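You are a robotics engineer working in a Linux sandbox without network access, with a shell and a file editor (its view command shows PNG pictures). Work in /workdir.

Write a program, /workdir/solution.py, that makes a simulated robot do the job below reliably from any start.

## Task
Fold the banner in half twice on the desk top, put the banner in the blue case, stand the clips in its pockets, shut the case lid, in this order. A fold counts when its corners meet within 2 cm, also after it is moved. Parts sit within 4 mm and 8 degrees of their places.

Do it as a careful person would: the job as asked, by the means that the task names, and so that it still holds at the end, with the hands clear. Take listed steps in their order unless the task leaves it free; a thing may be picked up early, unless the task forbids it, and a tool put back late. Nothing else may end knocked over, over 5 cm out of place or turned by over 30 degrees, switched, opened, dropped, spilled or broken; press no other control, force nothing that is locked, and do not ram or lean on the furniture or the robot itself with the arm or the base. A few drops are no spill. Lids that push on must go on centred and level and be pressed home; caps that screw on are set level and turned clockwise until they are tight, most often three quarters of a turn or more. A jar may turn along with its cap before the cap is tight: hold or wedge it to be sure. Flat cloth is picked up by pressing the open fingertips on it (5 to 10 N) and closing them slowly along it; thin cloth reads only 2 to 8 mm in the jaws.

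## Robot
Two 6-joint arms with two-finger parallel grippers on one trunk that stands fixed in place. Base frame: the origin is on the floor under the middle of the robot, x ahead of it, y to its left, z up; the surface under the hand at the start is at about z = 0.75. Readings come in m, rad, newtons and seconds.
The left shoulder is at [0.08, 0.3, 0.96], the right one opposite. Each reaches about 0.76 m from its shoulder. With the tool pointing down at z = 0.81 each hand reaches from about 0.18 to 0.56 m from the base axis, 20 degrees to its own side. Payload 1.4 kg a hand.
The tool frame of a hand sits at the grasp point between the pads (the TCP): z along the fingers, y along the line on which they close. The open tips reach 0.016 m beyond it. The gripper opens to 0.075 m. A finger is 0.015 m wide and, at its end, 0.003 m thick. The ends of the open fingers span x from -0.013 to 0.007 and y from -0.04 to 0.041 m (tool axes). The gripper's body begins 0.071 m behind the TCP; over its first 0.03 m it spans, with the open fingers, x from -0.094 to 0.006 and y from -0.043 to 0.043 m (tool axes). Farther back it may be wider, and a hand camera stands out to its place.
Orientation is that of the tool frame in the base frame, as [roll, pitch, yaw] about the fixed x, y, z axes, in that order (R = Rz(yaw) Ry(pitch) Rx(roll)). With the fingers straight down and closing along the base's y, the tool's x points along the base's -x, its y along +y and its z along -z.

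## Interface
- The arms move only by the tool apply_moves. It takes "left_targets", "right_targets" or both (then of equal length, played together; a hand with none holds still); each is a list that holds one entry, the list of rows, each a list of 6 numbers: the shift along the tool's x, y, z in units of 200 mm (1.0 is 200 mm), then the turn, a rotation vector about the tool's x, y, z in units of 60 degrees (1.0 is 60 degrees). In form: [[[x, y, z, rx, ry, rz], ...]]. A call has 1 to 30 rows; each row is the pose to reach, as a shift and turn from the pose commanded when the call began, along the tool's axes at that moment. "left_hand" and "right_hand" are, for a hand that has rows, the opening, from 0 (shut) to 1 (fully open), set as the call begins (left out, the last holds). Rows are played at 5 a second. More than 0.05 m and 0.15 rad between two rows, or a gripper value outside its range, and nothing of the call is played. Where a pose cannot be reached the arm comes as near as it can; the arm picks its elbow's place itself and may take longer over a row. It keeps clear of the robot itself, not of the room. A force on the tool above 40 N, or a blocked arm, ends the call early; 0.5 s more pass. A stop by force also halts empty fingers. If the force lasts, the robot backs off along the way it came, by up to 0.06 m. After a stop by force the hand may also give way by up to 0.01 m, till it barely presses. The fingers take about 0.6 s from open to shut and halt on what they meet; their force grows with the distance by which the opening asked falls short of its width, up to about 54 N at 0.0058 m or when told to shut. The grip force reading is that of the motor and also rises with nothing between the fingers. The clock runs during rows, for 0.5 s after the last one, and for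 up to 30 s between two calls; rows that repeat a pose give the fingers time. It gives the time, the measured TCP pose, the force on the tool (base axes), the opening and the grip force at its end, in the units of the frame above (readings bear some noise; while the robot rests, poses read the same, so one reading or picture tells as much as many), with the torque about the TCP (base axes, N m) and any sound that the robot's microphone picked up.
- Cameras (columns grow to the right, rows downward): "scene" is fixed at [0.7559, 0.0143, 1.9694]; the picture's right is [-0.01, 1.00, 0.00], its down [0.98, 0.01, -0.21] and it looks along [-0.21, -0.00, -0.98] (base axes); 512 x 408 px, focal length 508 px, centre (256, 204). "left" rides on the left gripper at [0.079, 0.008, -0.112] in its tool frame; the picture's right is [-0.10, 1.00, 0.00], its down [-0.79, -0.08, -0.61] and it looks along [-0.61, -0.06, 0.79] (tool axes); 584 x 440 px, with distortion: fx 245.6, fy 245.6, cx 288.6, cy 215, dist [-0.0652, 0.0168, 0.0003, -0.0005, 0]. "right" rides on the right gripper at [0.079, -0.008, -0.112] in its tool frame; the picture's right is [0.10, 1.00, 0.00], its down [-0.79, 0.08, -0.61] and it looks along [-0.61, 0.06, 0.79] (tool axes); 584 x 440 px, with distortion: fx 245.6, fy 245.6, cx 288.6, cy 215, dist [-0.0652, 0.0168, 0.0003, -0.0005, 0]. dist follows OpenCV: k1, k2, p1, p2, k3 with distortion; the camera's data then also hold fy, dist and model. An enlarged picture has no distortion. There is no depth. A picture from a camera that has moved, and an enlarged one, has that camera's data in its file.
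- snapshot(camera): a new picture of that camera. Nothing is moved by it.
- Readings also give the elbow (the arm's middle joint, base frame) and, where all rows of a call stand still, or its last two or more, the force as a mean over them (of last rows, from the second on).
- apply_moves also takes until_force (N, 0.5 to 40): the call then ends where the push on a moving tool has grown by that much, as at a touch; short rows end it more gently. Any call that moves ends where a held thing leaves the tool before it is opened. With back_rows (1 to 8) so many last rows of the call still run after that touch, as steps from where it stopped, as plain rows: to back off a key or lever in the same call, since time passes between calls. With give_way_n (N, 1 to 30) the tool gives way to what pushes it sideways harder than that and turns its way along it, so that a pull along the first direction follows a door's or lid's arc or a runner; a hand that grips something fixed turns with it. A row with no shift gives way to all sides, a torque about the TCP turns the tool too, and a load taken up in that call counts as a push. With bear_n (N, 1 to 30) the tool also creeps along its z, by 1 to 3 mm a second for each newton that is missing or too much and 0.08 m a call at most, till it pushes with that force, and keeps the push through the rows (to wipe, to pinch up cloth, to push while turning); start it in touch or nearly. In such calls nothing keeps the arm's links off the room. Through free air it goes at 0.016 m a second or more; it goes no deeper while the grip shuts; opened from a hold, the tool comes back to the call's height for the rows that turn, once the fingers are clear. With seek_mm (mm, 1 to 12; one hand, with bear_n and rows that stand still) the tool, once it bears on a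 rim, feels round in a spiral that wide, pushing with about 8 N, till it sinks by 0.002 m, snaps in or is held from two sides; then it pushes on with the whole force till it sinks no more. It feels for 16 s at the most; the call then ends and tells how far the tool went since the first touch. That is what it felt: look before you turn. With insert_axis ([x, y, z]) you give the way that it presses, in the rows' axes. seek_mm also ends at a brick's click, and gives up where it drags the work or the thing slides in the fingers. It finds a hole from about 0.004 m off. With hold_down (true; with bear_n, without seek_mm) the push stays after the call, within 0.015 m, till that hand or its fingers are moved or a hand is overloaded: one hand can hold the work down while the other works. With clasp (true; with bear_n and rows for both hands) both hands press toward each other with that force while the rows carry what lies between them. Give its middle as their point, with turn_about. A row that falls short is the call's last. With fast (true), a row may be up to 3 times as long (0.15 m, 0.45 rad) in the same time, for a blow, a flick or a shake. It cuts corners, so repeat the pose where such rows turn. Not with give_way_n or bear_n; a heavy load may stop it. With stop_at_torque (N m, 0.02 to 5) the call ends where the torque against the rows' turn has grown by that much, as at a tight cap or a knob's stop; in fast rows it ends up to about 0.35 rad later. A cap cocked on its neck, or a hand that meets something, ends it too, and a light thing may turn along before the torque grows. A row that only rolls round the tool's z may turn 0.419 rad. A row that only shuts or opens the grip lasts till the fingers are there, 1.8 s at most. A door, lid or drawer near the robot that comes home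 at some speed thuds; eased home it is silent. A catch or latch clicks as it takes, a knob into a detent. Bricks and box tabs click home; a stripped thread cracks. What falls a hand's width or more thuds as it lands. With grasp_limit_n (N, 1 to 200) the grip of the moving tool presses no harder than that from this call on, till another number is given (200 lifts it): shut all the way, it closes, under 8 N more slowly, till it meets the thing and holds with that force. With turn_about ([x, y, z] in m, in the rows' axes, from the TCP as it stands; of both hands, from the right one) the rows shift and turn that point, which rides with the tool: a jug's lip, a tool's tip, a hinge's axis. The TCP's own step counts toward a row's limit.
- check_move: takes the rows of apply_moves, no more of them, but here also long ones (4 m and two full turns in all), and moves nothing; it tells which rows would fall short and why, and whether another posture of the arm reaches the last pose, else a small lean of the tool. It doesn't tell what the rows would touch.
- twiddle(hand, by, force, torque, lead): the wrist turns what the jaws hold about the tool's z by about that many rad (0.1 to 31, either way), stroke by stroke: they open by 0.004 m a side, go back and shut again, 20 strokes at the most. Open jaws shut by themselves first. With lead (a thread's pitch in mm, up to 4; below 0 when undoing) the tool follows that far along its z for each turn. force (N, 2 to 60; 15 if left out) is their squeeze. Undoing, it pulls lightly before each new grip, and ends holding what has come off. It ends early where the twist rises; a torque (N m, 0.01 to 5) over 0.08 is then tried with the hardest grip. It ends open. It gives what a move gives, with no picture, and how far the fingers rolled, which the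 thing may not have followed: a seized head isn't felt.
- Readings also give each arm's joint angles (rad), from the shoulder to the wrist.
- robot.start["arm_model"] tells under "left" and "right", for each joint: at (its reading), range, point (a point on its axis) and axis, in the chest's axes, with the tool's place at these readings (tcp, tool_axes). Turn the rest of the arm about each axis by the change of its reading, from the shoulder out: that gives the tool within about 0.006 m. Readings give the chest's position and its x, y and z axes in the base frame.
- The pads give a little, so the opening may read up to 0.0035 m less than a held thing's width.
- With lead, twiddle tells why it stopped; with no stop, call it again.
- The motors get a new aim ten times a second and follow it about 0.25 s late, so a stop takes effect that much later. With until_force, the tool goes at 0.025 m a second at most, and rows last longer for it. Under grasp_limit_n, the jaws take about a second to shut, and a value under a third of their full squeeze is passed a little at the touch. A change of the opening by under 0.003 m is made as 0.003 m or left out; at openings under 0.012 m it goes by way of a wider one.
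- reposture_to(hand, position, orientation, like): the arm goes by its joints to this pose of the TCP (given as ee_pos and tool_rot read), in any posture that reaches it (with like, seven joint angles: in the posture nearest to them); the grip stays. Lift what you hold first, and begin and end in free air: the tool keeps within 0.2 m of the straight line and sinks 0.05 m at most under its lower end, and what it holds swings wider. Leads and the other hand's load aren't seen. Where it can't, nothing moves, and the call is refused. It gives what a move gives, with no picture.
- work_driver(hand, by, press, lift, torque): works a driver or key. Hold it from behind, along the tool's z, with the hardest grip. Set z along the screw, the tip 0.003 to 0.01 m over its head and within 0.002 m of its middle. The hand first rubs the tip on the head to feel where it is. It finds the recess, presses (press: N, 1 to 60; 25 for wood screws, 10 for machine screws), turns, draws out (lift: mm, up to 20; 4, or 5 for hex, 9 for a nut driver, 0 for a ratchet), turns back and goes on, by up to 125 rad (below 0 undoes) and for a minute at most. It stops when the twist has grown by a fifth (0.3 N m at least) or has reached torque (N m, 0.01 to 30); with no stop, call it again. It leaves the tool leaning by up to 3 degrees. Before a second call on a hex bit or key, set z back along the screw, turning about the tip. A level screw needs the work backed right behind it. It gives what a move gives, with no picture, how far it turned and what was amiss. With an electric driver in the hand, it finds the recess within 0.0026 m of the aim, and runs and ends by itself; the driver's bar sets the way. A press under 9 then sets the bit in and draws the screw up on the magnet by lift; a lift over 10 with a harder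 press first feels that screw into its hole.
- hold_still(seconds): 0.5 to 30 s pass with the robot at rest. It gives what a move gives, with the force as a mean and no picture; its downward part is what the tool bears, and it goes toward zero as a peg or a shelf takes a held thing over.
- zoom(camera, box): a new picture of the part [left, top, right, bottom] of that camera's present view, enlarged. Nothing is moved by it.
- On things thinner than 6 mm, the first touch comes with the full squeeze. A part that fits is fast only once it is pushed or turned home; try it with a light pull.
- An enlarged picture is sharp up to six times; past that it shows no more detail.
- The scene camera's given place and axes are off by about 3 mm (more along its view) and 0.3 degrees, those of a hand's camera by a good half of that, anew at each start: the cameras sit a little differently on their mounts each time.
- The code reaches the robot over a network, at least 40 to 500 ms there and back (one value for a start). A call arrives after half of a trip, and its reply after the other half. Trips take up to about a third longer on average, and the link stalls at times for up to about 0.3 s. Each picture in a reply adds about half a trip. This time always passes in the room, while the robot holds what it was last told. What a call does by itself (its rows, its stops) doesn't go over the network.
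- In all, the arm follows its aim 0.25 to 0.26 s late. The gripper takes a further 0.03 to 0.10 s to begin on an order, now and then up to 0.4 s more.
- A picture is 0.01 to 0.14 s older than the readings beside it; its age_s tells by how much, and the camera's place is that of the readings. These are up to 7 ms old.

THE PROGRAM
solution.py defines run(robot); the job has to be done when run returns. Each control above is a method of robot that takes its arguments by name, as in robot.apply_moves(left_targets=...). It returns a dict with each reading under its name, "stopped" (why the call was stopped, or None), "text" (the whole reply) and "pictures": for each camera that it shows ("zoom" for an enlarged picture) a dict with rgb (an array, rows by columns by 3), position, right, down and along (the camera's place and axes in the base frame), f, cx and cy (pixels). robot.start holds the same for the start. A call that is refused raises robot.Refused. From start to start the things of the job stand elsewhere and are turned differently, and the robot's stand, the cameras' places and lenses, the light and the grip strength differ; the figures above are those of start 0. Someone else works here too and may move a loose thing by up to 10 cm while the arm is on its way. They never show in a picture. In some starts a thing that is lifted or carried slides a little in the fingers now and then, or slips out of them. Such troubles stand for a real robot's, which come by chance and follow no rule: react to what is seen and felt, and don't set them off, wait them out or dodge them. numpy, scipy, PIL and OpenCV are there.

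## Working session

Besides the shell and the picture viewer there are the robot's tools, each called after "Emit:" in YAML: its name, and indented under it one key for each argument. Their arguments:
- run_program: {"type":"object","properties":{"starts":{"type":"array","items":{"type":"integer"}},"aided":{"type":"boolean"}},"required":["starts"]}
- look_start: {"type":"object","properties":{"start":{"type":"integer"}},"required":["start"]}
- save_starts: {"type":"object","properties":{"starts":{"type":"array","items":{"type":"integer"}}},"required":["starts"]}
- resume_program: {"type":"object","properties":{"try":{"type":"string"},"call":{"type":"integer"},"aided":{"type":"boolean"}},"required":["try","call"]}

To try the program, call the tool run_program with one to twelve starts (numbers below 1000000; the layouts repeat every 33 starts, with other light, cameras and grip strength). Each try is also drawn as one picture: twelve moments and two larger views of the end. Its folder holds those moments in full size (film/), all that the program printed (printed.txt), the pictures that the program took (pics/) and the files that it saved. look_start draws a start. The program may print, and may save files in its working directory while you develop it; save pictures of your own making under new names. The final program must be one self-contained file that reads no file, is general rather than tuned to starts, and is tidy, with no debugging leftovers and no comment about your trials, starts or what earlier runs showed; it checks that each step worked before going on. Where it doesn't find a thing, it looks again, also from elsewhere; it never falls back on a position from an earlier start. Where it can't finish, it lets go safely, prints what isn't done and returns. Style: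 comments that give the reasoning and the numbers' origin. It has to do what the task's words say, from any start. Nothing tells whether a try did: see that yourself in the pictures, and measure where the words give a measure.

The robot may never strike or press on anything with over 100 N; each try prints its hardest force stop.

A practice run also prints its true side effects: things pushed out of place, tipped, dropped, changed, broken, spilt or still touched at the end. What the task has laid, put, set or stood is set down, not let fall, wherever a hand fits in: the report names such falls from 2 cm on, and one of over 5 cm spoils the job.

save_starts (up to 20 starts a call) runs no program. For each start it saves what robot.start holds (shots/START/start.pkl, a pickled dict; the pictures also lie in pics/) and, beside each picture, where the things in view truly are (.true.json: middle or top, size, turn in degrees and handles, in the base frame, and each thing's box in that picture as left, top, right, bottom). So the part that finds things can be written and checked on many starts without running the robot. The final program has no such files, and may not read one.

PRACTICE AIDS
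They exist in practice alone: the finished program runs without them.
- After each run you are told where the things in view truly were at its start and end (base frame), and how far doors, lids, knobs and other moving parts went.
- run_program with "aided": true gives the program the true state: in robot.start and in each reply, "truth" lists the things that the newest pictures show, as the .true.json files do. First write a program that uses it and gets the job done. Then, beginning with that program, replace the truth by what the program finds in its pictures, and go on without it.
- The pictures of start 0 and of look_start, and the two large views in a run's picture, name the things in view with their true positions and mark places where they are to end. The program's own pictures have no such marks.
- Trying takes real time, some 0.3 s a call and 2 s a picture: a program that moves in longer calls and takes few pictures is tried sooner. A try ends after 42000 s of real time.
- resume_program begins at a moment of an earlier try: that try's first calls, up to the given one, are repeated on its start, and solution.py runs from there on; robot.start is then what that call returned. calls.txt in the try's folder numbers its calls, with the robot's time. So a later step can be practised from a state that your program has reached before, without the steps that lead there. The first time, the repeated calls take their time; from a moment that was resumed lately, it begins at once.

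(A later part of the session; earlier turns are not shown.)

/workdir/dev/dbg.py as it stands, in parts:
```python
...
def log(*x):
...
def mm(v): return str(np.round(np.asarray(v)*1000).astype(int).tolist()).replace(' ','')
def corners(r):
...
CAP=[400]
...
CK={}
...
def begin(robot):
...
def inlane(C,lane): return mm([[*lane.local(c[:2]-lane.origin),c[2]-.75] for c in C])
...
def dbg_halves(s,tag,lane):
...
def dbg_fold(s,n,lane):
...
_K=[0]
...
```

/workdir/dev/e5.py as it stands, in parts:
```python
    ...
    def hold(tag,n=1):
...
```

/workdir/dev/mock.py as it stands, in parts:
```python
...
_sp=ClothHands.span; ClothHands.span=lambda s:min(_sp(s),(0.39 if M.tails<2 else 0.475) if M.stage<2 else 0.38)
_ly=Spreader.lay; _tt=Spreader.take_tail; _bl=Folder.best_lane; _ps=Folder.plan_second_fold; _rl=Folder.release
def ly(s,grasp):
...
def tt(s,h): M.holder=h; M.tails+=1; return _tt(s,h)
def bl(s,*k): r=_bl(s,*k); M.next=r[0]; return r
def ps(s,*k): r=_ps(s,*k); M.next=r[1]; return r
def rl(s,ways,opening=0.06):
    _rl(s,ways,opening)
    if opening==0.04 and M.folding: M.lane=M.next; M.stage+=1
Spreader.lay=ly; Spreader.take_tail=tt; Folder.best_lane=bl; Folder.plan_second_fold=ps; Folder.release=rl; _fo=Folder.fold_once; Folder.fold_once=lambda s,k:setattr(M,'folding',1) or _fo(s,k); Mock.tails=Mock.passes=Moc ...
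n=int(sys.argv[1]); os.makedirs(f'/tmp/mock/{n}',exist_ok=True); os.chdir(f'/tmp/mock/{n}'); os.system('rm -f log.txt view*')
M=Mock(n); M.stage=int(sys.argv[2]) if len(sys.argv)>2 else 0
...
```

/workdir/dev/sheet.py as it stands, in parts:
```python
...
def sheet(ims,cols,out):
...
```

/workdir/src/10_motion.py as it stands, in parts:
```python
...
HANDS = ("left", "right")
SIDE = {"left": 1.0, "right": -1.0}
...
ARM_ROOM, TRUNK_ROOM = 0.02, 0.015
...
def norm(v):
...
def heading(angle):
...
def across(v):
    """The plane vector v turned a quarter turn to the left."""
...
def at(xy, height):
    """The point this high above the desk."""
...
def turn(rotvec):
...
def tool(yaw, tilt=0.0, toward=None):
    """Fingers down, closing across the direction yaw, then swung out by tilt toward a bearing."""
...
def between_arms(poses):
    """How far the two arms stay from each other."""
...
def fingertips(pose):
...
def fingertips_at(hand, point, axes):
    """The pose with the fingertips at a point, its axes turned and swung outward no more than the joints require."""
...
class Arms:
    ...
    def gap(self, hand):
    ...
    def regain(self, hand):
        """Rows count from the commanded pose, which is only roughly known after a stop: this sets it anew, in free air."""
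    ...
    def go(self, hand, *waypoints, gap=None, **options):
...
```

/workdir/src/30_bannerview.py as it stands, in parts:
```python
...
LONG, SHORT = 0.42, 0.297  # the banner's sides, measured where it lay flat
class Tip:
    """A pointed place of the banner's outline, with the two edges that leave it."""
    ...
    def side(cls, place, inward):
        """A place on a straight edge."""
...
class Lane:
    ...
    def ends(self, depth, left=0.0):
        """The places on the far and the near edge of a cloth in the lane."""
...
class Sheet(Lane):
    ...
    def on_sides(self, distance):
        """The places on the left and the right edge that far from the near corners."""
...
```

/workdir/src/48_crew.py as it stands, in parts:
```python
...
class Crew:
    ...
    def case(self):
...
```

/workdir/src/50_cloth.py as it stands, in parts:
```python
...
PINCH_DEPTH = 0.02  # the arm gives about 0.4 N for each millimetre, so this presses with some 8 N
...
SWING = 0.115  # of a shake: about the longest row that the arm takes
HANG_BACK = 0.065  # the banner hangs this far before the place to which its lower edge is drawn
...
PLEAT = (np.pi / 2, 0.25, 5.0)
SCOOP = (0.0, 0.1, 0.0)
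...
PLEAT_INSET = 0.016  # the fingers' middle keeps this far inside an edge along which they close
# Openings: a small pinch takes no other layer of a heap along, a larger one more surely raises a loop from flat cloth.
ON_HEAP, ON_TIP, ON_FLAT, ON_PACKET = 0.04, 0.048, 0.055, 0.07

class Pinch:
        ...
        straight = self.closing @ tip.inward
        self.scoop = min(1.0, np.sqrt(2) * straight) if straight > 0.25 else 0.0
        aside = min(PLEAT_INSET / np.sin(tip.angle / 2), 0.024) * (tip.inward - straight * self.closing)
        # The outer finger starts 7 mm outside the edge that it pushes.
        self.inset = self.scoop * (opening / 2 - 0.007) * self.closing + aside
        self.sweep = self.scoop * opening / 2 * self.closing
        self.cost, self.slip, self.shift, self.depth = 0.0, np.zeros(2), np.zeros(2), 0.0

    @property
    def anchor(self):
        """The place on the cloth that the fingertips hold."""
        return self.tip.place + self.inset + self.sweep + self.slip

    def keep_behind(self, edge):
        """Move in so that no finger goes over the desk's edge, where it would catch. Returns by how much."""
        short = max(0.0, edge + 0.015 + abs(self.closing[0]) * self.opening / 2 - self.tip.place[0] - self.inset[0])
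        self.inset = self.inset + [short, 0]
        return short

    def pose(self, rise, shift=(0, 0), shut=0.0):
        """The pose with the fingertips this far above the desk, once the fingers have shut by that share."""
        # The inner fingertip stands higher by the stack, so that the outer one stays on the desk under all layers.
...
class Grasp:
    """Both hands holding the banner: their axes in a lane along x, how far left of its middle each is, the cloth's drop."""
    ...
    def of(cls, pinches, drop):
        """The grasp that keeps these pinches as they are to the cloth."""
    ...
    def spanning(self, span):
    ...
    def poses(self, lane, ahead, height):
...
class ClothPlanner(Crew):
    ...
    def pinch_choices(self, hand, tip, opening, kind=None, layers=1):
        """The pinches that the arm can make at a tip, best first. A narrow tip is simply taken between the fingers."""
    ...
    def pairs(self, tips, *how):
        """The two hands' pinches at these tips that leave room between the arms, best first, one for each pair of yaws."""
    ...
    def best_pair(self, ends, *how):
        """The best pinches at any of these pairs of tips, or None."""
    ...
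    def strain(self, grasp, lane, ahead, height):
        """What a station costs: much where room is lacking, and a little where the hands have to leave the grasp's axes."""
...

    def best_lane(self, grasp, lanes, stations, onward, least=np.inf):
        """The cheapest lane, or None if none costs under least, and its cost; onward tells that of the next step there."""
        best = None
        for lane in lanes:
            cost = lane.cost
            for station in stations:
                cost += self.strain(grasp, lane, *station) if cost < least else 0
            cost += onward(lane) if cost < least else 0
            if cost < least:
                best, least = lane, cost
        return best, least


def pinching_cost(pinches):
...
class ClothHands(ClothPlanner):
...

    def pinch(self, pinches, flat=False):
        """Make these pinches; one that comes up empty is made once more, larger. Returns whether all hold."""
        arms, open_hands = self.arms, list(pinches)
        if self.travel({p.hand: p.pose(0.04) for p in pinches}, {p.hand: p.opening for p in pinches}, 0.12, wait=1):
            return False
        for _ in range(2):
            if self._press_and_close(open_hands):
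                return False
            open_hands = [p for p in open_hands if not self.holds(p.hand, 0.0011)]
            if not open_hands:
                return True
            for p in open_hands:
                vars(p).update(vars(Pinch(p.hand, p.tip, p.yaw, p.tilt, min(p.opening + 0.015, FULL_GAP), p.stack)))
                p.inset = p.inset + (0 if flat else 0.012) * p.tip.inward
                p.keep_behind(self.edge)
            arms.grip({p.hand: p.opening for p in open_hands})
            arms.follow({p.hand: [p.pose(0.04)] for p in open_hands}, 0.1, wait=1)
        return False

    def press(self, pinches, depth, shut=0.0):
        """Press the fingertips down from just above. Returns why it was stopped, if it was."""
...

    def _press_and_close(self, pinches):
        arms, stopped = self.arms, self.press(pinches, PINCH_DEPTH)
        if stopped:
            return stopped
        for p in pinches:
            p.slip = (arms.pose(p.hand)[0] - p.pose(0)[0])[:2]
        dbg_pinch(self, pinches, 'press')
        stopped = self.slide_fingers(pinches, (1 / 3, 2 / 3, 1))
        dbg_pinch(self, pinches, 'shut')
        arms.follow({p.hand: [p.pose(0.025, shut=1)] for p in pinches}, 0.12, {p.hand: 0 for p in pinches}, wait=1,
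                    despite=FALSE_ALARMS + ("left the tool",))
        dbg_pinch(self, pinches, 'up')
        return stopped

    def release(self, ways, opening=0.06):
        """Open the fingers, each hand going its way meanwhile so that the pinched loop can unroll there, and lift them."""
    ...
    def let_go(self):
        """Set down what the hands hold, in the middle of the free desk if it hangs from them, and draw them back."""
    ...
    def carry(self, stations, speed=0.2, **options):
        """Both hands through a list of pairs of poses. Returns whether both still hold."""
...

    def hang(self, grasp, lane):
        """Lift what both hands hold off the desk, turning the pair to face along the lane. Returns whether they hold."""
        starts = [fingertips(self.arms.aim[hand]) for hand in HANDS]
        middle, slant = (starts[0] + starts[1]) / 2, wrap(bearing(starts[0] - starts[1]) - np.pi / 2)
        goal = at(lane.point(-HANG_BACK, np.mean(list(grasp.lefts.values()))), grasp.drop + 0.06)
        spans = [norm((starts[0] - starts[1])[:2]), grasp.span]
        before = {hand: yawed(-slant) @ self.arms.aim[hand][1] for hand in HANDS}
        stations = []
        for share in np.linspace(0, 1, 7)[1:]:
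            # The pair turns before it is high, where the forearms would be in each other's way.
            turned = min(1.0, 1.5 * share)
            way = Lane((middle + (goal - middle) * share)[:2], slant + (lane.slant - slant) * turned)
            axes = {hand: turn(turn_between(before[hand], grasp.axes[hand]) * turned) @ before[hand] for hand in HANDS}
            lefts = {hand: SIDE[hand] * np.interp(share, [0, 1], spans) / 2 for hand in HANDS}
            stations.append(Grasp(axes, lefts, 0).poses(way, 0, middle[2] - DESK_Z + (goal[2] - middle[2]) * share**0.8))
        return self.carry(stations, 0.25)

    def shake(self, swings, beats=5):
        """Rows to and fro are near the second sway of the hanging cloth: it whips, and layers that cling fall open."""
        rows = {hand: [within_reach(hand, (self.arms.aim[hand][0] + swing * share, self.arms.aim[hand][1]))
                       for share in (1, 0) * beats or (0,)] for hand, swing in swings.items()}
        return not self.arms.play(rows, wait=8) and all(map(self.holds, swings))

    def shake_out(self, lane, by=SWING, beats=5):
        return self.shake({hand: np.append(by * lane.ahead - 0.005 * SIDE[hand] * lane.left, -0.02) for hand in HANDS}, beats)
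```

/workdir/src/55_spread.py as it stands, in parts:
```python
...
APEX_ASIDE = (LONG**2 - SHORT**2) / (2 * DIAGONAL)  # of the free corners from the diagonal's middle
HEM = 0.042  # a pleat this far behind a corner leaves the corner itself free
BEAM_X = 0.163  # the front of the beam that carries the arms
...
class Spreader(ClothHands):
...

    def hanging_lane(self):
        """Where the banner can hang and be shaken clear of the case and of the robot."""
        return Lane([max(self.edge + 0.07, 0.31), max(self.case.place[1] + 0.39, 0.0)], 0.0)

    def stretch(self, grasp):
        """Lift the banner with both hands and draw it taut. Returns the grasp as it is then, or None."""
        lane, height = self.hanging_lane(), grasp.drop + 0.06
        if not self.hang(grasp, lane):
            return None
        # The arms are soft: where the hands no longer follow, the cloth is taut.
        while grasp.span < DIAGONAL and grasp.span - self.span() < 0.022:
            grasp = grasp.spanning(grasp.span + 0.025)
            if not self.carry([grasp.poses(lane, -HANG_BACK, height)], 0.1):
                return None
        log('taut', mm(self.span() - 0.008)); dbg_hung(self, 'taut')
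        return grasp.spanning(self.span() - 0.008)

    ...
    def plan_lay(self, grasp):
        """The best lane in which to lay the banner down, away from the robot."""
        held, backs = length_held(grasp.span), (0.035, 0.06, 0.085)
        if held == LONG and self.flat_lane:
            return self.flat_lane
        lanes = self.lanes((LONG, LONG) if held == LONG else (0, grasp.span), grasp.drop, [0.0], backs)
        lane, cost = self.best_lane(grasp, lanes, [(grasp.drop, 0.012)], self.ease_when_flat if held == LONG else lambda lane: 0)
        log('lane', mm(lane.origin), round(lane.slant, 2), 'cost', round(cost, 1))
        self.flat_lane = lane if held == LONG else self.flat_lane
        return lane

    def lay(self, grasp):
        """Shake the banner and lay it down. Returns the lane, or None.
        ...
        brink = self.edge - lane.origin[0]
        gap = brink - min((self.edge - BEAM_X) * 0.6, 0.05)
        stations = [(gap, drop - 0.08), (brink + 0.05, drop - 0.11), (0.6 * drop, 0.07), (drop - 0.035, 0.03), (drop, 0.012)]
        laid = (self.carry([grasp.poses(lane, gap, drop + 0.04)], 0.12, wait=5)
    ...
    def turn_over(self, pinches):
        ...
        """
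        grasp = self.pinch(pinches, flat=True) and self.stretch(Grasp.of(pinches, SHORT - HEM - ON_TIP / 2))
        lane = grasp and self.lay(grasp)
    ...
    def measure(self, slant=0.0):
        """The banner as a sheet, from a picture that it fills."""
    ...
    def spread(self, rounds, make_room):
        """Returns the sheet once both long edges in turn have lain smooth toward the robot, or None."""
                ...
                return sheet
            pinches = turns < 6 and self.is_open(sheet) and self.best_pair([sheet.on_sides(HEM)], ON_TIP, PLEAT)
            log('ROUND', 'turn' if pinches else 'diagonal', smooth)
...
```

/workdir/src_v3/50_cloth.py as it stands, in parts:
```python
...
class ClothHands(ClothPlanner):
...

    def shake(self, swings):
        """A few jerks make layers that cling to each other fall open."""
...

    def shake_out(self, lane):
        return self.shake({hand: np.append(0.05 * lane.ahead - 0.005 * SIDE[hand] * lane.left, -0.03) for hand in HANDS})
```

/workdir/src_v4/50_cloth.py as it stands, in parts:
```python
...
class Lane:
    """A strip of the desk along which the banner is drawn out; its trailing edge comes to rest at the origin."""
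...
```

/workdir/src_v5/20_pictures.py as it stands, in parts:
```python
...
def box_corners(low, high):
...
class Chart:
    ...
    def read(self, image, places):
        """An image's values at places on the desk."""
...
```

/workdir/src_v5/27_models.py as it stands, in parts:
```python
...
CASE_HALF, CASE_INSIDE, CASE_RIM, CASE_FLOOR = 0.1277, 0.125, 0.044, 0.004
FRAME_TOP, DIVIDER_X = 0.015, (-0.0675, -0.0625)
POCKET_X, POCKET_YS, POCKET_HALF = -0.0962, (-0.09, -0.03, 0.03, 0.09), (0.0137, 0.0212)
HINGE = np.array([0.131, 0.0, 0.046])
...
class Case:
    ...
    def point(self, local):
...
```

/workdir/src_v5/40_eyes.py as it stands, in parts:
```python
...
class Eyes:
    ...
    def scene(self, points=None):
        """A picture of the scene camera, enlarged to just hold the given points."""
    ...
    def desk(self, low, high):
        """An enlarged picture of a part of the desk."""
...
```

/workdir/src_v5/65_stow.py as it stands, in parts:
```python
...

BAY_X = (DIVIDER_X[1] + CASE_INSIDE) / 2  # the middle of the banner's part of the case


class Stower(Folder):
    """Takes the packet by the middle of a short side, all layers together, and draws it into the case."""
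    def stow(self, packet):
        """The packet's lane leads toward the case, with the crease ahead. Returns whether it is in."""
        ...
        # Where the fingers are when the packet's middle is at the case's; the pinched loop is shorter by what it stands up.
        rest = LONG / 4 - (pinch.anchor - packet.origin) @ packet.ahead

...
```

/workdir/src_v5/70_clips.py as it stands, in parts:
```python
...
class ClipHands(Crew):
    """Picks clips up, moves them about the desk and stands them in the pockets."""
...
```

```bash
cd /workdir; cp -r src src_v6
python3 - <<'E'
import re
p='src/50_cloth.py'; s=open(p).read()
s=s.replace("ON_HEAP, ON_TIP, ON_FLAT, ON_PACKET = 0.04, 0.048, 0.055, 0.07","ON_HEAP, ON_TIP, ON_FLAT, ON_PACKET = 0.04, 0.048, 0.06, 0.07")
s=s.replace("""    def best_lane(self, grasp, lanes, stations, onward, least=np.inf):
        \"\"\"The cheapest lane, or None if none costs under least, and its cost; onward tells that of the next step there.\"\"\"
        best = None
        for lane in lanes:
            cost = lane.cost
            for station in stations:
                cost += self.strain(grasp, lane, *station) if cost < least else 0
""","""    def best_lane(self, grasp, lanes, stations, onward, least=np.inf):
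        \"\"\"The cheapest lane, or None if none costs under least, and its cost.

        For a lane, stations gives those on the way to it, and onward the cost of the next step there.
        \"\"\"
        best = None
        for lane in lanes:
            cost = lane.cost
            for station in stations(lane):
                cost += self.strain(grasp, *station) if cost < least else 0
""")
s=s.replace("""    def pinch(self, pinches, flat=False):""","""    def pinch(self, pinches, flat=False, depth=PINCH_DEPTH):""")
s=s.replace("self._press_and_close(open_hands)","self._press_and_close(open_hands, depth)")
s=s.replace("""    def _press_and_close(self, pinches):
        arms, stopped = self.arms, self.press(pinches, PINCH_DEPTH)""","""    def _press_and_close(self, pinches, depth):
        arms, stopped = self.arms, self.press(pinches, depth)""")
s=s.replace('''    def hang(self, grasp, lane):
        """Lift what both hands hold off the desk, turning the pair to face along the lane. Returns whether they hold."""''','''    def hang(self, grasp, lane, ahead, height):
        """Lift what both hands hold off the desk to a station, turning the pair as they go. Returns whether they hold."""''')
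s=s.replace("goal = at(lane.point(-HANG_BACK, np.mean(list(grasp.lefts.values()))), grasp.drop + 0.06)","goal = at(lane.point(ahead, np.mean(list(grasp.lefts.values()))), height)")
s=s.replace('''    def shake(self, swings, beats=5):''','''    def shake(self, swings):''').replace("for share in (1, 0) * beats or (0,)]","for share in (1, 0) * 5]")
s=s.replace('''    def shake_out(self, lane, by=SWING, beats=5):
        return self.shake({hand: np.append(by * lane.ahead - 0.005 * SIDE[hand] * lane.left, -0.02) for hand in HANDS}, beats)''','''    def shake_out(self, lane):
        return self.shake({hand: np.append(SWING * lane.ahead - 0.005 * SIDE[hand] * lane.left, -0.02) for hand in HANDS})''')
open(p,'w').write(s)
p='src/55_spread.py'; s=open(p).read()
s=s.replace("if not self.hang(grasp, lane):","if not self.hang(grasp, lane, -HANG_BACK, height):")
s=s.replace("self.best_lane(grasp, lanes, [(grasp.drop, 0.012)], self.ease","self.best_lane(grasp, lanes, lambda lane: [(lane, grasp.drop, 0.012)], self.ease")
s=s.replace("SHORT - HEM - ON_TIP / 2","SHORT - HEM - PLEAT_HEIGHT").replace("self.best_pair([sheet.on_sides(HEM)], ON_TIP, PLEAT)","self.best_pair([sheet.on_sides(HEM)], ON_FLAT, PLEAT)")
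s=s.replace("HEM = 0.042 ","PLEAT_HEIGHT = 0.022  # of the cloth that stands between the fingers\nHEM = 0.042 ")
s=s.replace("""        gap = brink - min((self.edge - BEAM_X) * 0.6, 0.05)
""","""        gap = brink - self.overhang
""")
s=s.replace('''    def hanging_lane(self):''','''    @property
    def overhang(self):
        """How far before the desk's edge the banner is let down."""
        return min((self.edge - BEAM_X) * 0.6, 0.05)

    def hanging_lane(self):''')
open(p,'w').write(s)
E
cat > src/60_fold.py <<'E'
# ---------------------------------------------------------------------------------------------
# Folding
# ---------------------------------------------------------------------------------------------

OVERDRAW = 0.03  # the folded banner is drawn on by this much while it is laid down, which pulls it straight
KEEL_DRAG = 0.05  # drawn this far by the middle of its crease, the strip's halves swing back and raise a ridge between them


def leaning_aside(hand, axes, lean):
    """These axes with the wrist swung toward the hand's own side."""
    return turn([-SIDE[hand] * lean, 0, 0]) @ axes


class Folder(Spreader):
    """Each fold: pinch a pleat at both ends of its line and lift it, so that the halves hang down alike, then lay them down.

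    The corners are never gripped: they hang free and trail side by side.
    """

    def drawing_up(self, grasp, lane):
        """Stations that let the hanging halves down before the desk's edge, draw them up over it and round into a lane.

        Set down on the desk's top instead, the lower half's edge would often be tucked under.
        """
        drop, inside = grasp.drop, np.sign(lane.slant) * (grasp.span / 2 + PLEAT_INSET)
        pivot = lane.point(-OVERDRAW, inside)
        slants = np.linspace(0, lane.slant, 1 + int(np.ceil(abs(lane.slant) / 0.3)))
        arc = [Lane(pivot - inside * across(heading(slant)), slant) for slant in slants]
        brink = self.edge - arc[0].origin[0]
        over = [(brink - self.overhang, drop + 0.04), (brink - self.overhang, drop - 0.04), (brink + 0.3 * drop, drop - 0.045)]
        # The heights follow the curve in which a dragged cloth hangs.
        down = [(0.82 * drop - OVERDRAW / 2, 0.42 * drop), (drop - 0.012, 0.025), (drop, 0.012)]
        return ([(arc[0], *station) for station in over] + [(way, 0.58 * drop, 0.68 * drop) for way in arc]
                + [(lane, *station) for station in down])

    def best_fold_lane(self, grasp, lanes, onward, least=np.inf):
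        def hardest(lane):
            stations = self.drawing_up(grasp, lane)
            return stations[-1], stations[1], stations[-3]

        return self.best_lane(grasp, lanes, hardest, onward, least)

    def lay_folded(self, grasp, lane):
        """Lift the pleat that both hands hold and lay the halves down in the lane. Returns whether they held on."""
        arms, stations = self.arms, self.drawing_up(grasp, lane)
        # Straight up at first, so that neither half is rolled over on the desk.
        lifted = {hand: fingertips_at(hand, at(fingertips(arms.aim[hand]), 0.8 * grasp.drop), arms.aim[hand][1]) for hand in HANDS}
        if not (self.carry([lifted], 0.12) and self.hang(grasp, *stations[0]) and self.carry([arms.aim], wait=5)):
            return False
        dbg_halves(self, 'still', stations[0][0])
        if not self.carry([grasp.poses(*station) for station in stations[1:]], 0.1):
            return False
        dbg_halves(self, 'down', lane)
        self.release(dict.fromkeys(HANDS, lane.ahead), 0.04)
        return True

    def fold_once(self, sheet):
        """Long side onto long side. Returns the strip if the corners meet, else None."""
        best, least = None, np.inf
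        onward = lru_cache(None)(lambda lane: pinching_cost(self.keel_pinches(lane, SHORT / 2)))
        lanes = self.lanes((LONG, LONG), SHORT / 2, [0.0], (0.035, 0.06))
        for pinches in islice(self.pairs(sheet.on_sides(SHORT / 2), ON_FLAT, PLEAT), 8):
            grasp = Grasp.of(pinches, SHORT / 2 - PLEAT_HEIGHT)
            lane, cost = self.best_fold_lane(grasp, lanes, onward, least - pinching_cost(pinches))
            if lane:
                best, least = (pinches, grasp, lane), cost + pinching_cost(pinches)
        log('plan', best and ([(mm(p.tip.place), round(np.degrees(p.yaw)), p.tilt) for p in best[0]], mm(best[2].origin)), round(least, 1))
        if best and self.pinch(best[0], flat=True):
            self.lay_folded(*best[1:])
        self.let_go()
        strip = self.measure()
        return strip if dbg_fold(self, 1, strip) else None

    def packet_pinch(self, tip):
        """The right hand's best pinch at the middle of the packet's side, with the packet to the fingers' left, or None."""
        return next((p for p in self.pinch_choices("right", tip, ON_PACKET, SCOOP, 4) if p.closing @ across(heading(p.yaw)) > 0), None)

    def keel_pinches(self, strip, depth):
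        """The left hand's pinch at the middle of the crease, and the right hand's across from it once that has been drawn on."""
        tips = strip.ends(depth)[0], Tip.side(strip.point(KEEL_DRAG + 0.004), strip.ahead)
        choices = [[p for p in self.pinch_choices(hand, tip, ON_FLAT, PLEAT, 2) if abs(p.yaw) < 1] for hand, tip in zip(HANDS, tips)]
        return [pinches[0] for pinches in choices] if all(choices) else None

    def ease_of_stowing(self, lane):
        """What it costs to take the packet by its crease and to steer it into the case, where it lies in a lane."""
        crease = lane.ends(LONG / 2)[0]
        pinch = self.packet_pinch(crease)
        return pinching_cost(pinch and [pinch]) + 2 * abs(lane.slant + np.pi / 2) + 5 * abs(crease.place[0] - self.case.place[0] - BAY_X)

    def fold_again(self, strip):
        """One end of the strip onto the other. Returns the packet if the corners meet, else None.

        From above, the fingers would catch only the upper layer at the open side. So the pleat is begun at the crease,
        where the layers are one, and raised right across before the second hand takes it.
        """
        arms, pinches = self.arms, self.keel_pinches(strip, strip.depth)
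        if pinches is None:
            return None
        far, near = pinches
        held = far.anchor + KEEL_DRAG * strip.ahead
        # So near each other, the hands have to lean apart.
        grasp = Grasp({hand: tool(np.pi / 2, -0.45 * SIDE[hand]) for hand in HANDS}, {"left": 0.0, "right": 0.0}, LONG / 2 - PLEAT_HEIGHT)
        grasp = grasp.spanning(norm(held - near.anchor))
        lanes = self.lanes((SHORT / 2, SHORT / 2), LONG / 2, np.arange(-1.5, -0.5, 0.15), (0.04, 0.07))
        lane, cost = self.best_fold_lane(grasp, lanes, self.ease_of_stowing)
        asides = [fingertips_at("left", at(held, 0.012), leaning_aside("left", far.pose(0)[1], lean)) for lean in np.arange(0, 1.0, 0.1)]
        aside = max(asides, key=lambda pose: round(min(ARM_ROOM + 0.005, *(between_arms({"left": pose, "right": near.pose(rise)}) for rise in (0, 0.05, 0.1))), 3))
        log('plan', [(mm(p.tip.place), round(np.degrees(p.yaw)), p.tilt) for p in pinches], mm(lane.origin), round(lane.slant, 2), round(cost, 1), 'aside', [pose is aside for pose in asides].index(True))
        if self.pinch([far], flat=True) and not dbg_keel(self, 'pleat', strip):
            drawn = far.pose(0.01, KEEL_DRAG * strip.ahead, 1)
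            if not (arms.go("left", drawn, aside, speed=[0.05, 0.15]) or dbg_keel(self, 'drawn', strip)) and self.pinch([near], True, self.keel_depth):
                dbg_keel(self, 'taken', strip)
                self.lay_folded(grasp, lane)
        self.let_go()
        packet = self.measure(lane.slant)
        return packet if dbg_fold(self, 2, packet) else None
E
python3 - <<'E'
p='/workdir/src/65_stow.py'; s=open(p).read()
s=s.replace("""BAY_X = (DIVIDER_X[1] + CASE_INSIDE) / 2  # the middle of the banner's part of the case


""","\n")
s=s.replace("rest = LONG / 4 - (pinch.anchor","rest = LONG / 4 - 0.005 - (pinch.anchor")
open(p,'w').write(s)
p='/workdir/src/27_models.py'; s=open(p).read()
s=s.replace("POCKET_X, POCKET_YS","BAY_X = (DIVIDER_X[1] + CASE_INSIDE) / 2  # the middle of the banner's part of the case\nPOCKET_X, POCKET_YS",1)
open(p,'w').write(s)
p='/workdir/dev/mock.py'; s=open(p).read()
s=s.replace("_ps=Folder.plan_second_fold; ","").replace("def ps(s,*k): r=_ps(s,*k); M.next=r[1]; return r\n","").replace("Folder.plan_second_fold=ps; ","")
s=s.replace("def bl(s,*k): r=_bl(s,*k); M.next=r[0]; return r","def bl(s,*k): r=_bl(s,*k); M.next=r[0] or M.next; return r")
open(p,'w').write(s)
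E
cat >> dev/dbg.py <<'E'
def dbg_keel(s,tag,strip):
    o=strip.point(0.1); cam=s.eyes.scene(box_corners(at(o,0)-[.17,.25,0],at(o,0)+[.17,.25,.01])); C=corners(s.eyes.robot.last)
    _K[0]+=1; im=np.clip(cam.rgb[...,::-1]*1.3,0,255).astype(np.uint8).copy(); cv2.putText(im,tag,(3,22),0,.7,(0,255,255),2); cv2.imwrite(f'shot{_K[0]:02d}.jpg',im)
    if C is not None: log('  keel',tag,inlane(C,strip),[s.arms.gap(h) for h in HANDS])
E
cat > dev/e24.py <<'E'
def main(robot):
    CAP[0]=720
    a,e=begin(robot)
    if CK:
        a.adrift|=set(HANDS)
        for h in HANDS: a.regain(h)
    clips,cloth=ClipHands(a,e),Stower(a,e)
    cloth.enough=3; cloth.keel_depth=0.008
    flat=cloth.measure() if CK else cloth.spread(12,clips.clear_lane)
    strip=cloth.fold_once(flat)
    packet=strip and cloth.fold_again(strip)
    if packet: log('STOW RESULT',cloth.stow(packet))
    cloth.let_go()
E
dev/b.sh e24; time CLOTH=1 python3 dev/mock.py 7 2>&1 | sed -n '/ROUND turn True/,$p' | cut -c1-200 | tail -50
```

```text
built
real	0m27.132s
user	0m25.533s
sys	0m0.890s
```

```bash
cd /workdir && ls && wc -l src/*.py && tail -50 /tmp/mock/7/log.txt
```

```text
__pycache__
dev
old
pics
runs
shots
solution.py
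src
src_v1
src_v2
src_v3
src_v4
src_v5
src_v6
start0
v
   393 src/10_motion.py
   109 src/20_pictures.py
   132 src/25_fitting.py
    72 src/27_models.py
   162 src/30_bannerview.py
    62 src/35_clipview.py
   170 src/40_eyes.py
    91 src/45_calibration.py
    98 src/48_crew.py
   295 src/50_cloth.py
   255 src/55_spread.py
   116 src/60_fold.py
    46 src/65_stow.py
   266 src/70_clips.py
   106 src/80_lid.py
  2373 total
[204.3|15]    taut ['[46,54,41,30]', '[30,41,63,56]']
[210.3|16]    shaken [[3,-39,-31],[29,-39,-31],[29,2,-31],[3,2,-31]] [255,418,255,418]
[217.9|16] MOCK stage 3 lane [35,453] 0.0
[224.9|16] sheet [295,138] -0.0 w 419 d [257,257,257,257,257] ext [258,420] corners [('2', 64), ('1', 90)] A 0.107
[224.9|16]   TRUE 3:[-1,209,4] 0:[0,-209,4] 2:[254,210,4] 1:[255,-208,4]
[224.9|16] ROUND turn False
[235.4|16] pinch l [339,347] ang 180 yaw 90 tilt 0.0 askew 90  press -0,-0,-20 shut -0,-0,-20 up 2,0,23 gap 0.002
[235.4|16] pinch r [337,-72] ang 180 yaw 90 tilt 0.0 askew 90  press 0,0,-20 shut 0,0,-20 up -1,-1,23 gap 0.002
[239.4|17] taut 372
[239.4|17]    taut ['[46,54,41,30]', '[30,41,63,56]']
[245.4|17]    shaken [[3,-39,-31],[29,-39,-31],[29,2,-31],[3,2,-31]] [255,418,255,418]
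[253.0|17] MOCK stage 3 lane [35,453] 0.0
[260.0|18] sheet [295,138] -0.0 w 419 d [257,257,257,257,257] ext [258,420] corners [('2', 64), ('1', 90)] A 0.107
[260.0|18]   TRUE 3:[-1,209,4] 0:[0,-209,4] 2:[254,210,4] 1:[255,-208,4]
[260.0|19] plan ([('[445,347]', 90, 0), ('[444,-72]', 90, 0)], '[295,108]') 10.1
[270.5|19] pinch l [445,347] ang 180 yaw 90 tilt 0.0 askew 90  press 0,0,-20 shut 0,0,-20 up -2,-0,23 gap 0.002
[270.5|19] pinch r [444,-72] ang 180 yaw 90 tilt 0.0 askew 90  press -0,-0,-20 shut -0,-0,-20 up 1,1,22 gap 0.002
[276.6|20]    still [[84,-179,-162],[339,-179,-162],[339,239,-162],[84,239,-162]] span 380
[281.1|20]    down [[-125,-178,-9],[130,-178,-9],[130,240,-9],[-125,240,-9]] span 380
[287.7|20] sheet [297,108] -0.01 w 421 d [149,149,149,149,149] ext [153,424] corners [('13', 94), ('1', 91)] A 0.062
[287.7|20] FOLD1 true 0 top-bottom l,r ['[0,0,0]', '[0,0,0]'] [[1,-210,4],[1,-210,4],[-4,210,4],[-4,210,4]]
[287.7|20] checkpoint fold1 200
[287.7|23] plan [('[446,106]', -1, 0), ('[351,107]', -1, 0.15)] [372,209] -1.35 1.9 aside 9
[297.8|23] pinch l [446,106] ang 180 yaw -1 tilt 0.0 askew 90  press 0,0,-20 shut 0,0,-20 up -1,-1,23 gap 0.002
[297.8|23]   keel pleat [[1,-210,4],[1,-210,4],[-4,210,4],[-4,210,4]] [0.002, 0.04]
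[297.8|23] MOCK low left 0.756
[302.1|23]   keel drawn [[1,-210,4],[1,-210,4],[-4,210,4],[-4,210,4]] [0.002, 0.04]
[305.6|23] MOCK arms near 0.006
[306.9|23] MOCK arms near 0.006
[308.0|23] MOCK arms near 0.006
[308.9|23] MOCK arms near 0.006
[309.8|23] MOCK arms near 0.006
[310.7|23] MOCK arms near 0.008
[312.0|23] pinch r [351,107] ang 180 yaw -1 tilt 0.1 askew 90  press -0,0,-8 shut -0,0,-8 up 1,-1,22 gap 0.002
[312.0|24]   keel taken [[1,-210,4],[1,-210,4],[-4,210,4],[-4,210,4]] [0.002, 0.002]
[320.5|24]    still [[84,-397,-223],[84,-397,-223],[84,23,-223],[84,23,-223]] span 114
[333.1|24]    down [[99,-145,-11],[99,-145,-11],[-311,-53,-11],[-311,-53,-11]] span 113
[339.1|24] sheet [372,208] -1.35 w 148 d [206,205,206,205,205] ext [206,149] corners [('1', 90), ('1', 90)] A 0.031
[339.1|24] FOLD2 true 0 [[-1,-74,4],[-1,-74,4],[-1,-74,4],[-1,-74,4]]
[339.1|24] checkpoint fold2 235
[339.1|25] case [435,-315] [ -0. 105.] 1.0
[339.1|25] STOW ('[417,8]', 0)
[349.6|25] pinch r [417,8] ang 180 yaw 13 tilt 0.0 askew 0  press 0,-0,-20 shut 34,1,-23 up 34,1,22 gap 0.002
[349.6|25]    lifted [[23,-92,-25],[23,-92,-25],[23,-92,-25],[23,-92,-25]] [0,0,0,0]
[357.8|25]    over [[23,-92,-25],[23,-92,-25],[23,-92,-25],[23,-92,-25]] [0,0,0,0]
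[365.1|26] case [435,-315] [ -0. 105.] 0.92
[365.1|26] STOWED x [-45,105] y [-93,108]
[365.1|26] FOLD3 true 0 [[391,-415,4],[391,-415,4],[391,-415,4],[391,-415,4]]
[365.1|26] checkpoint fold3 256
[365.1|26] STOW RESULT True
```

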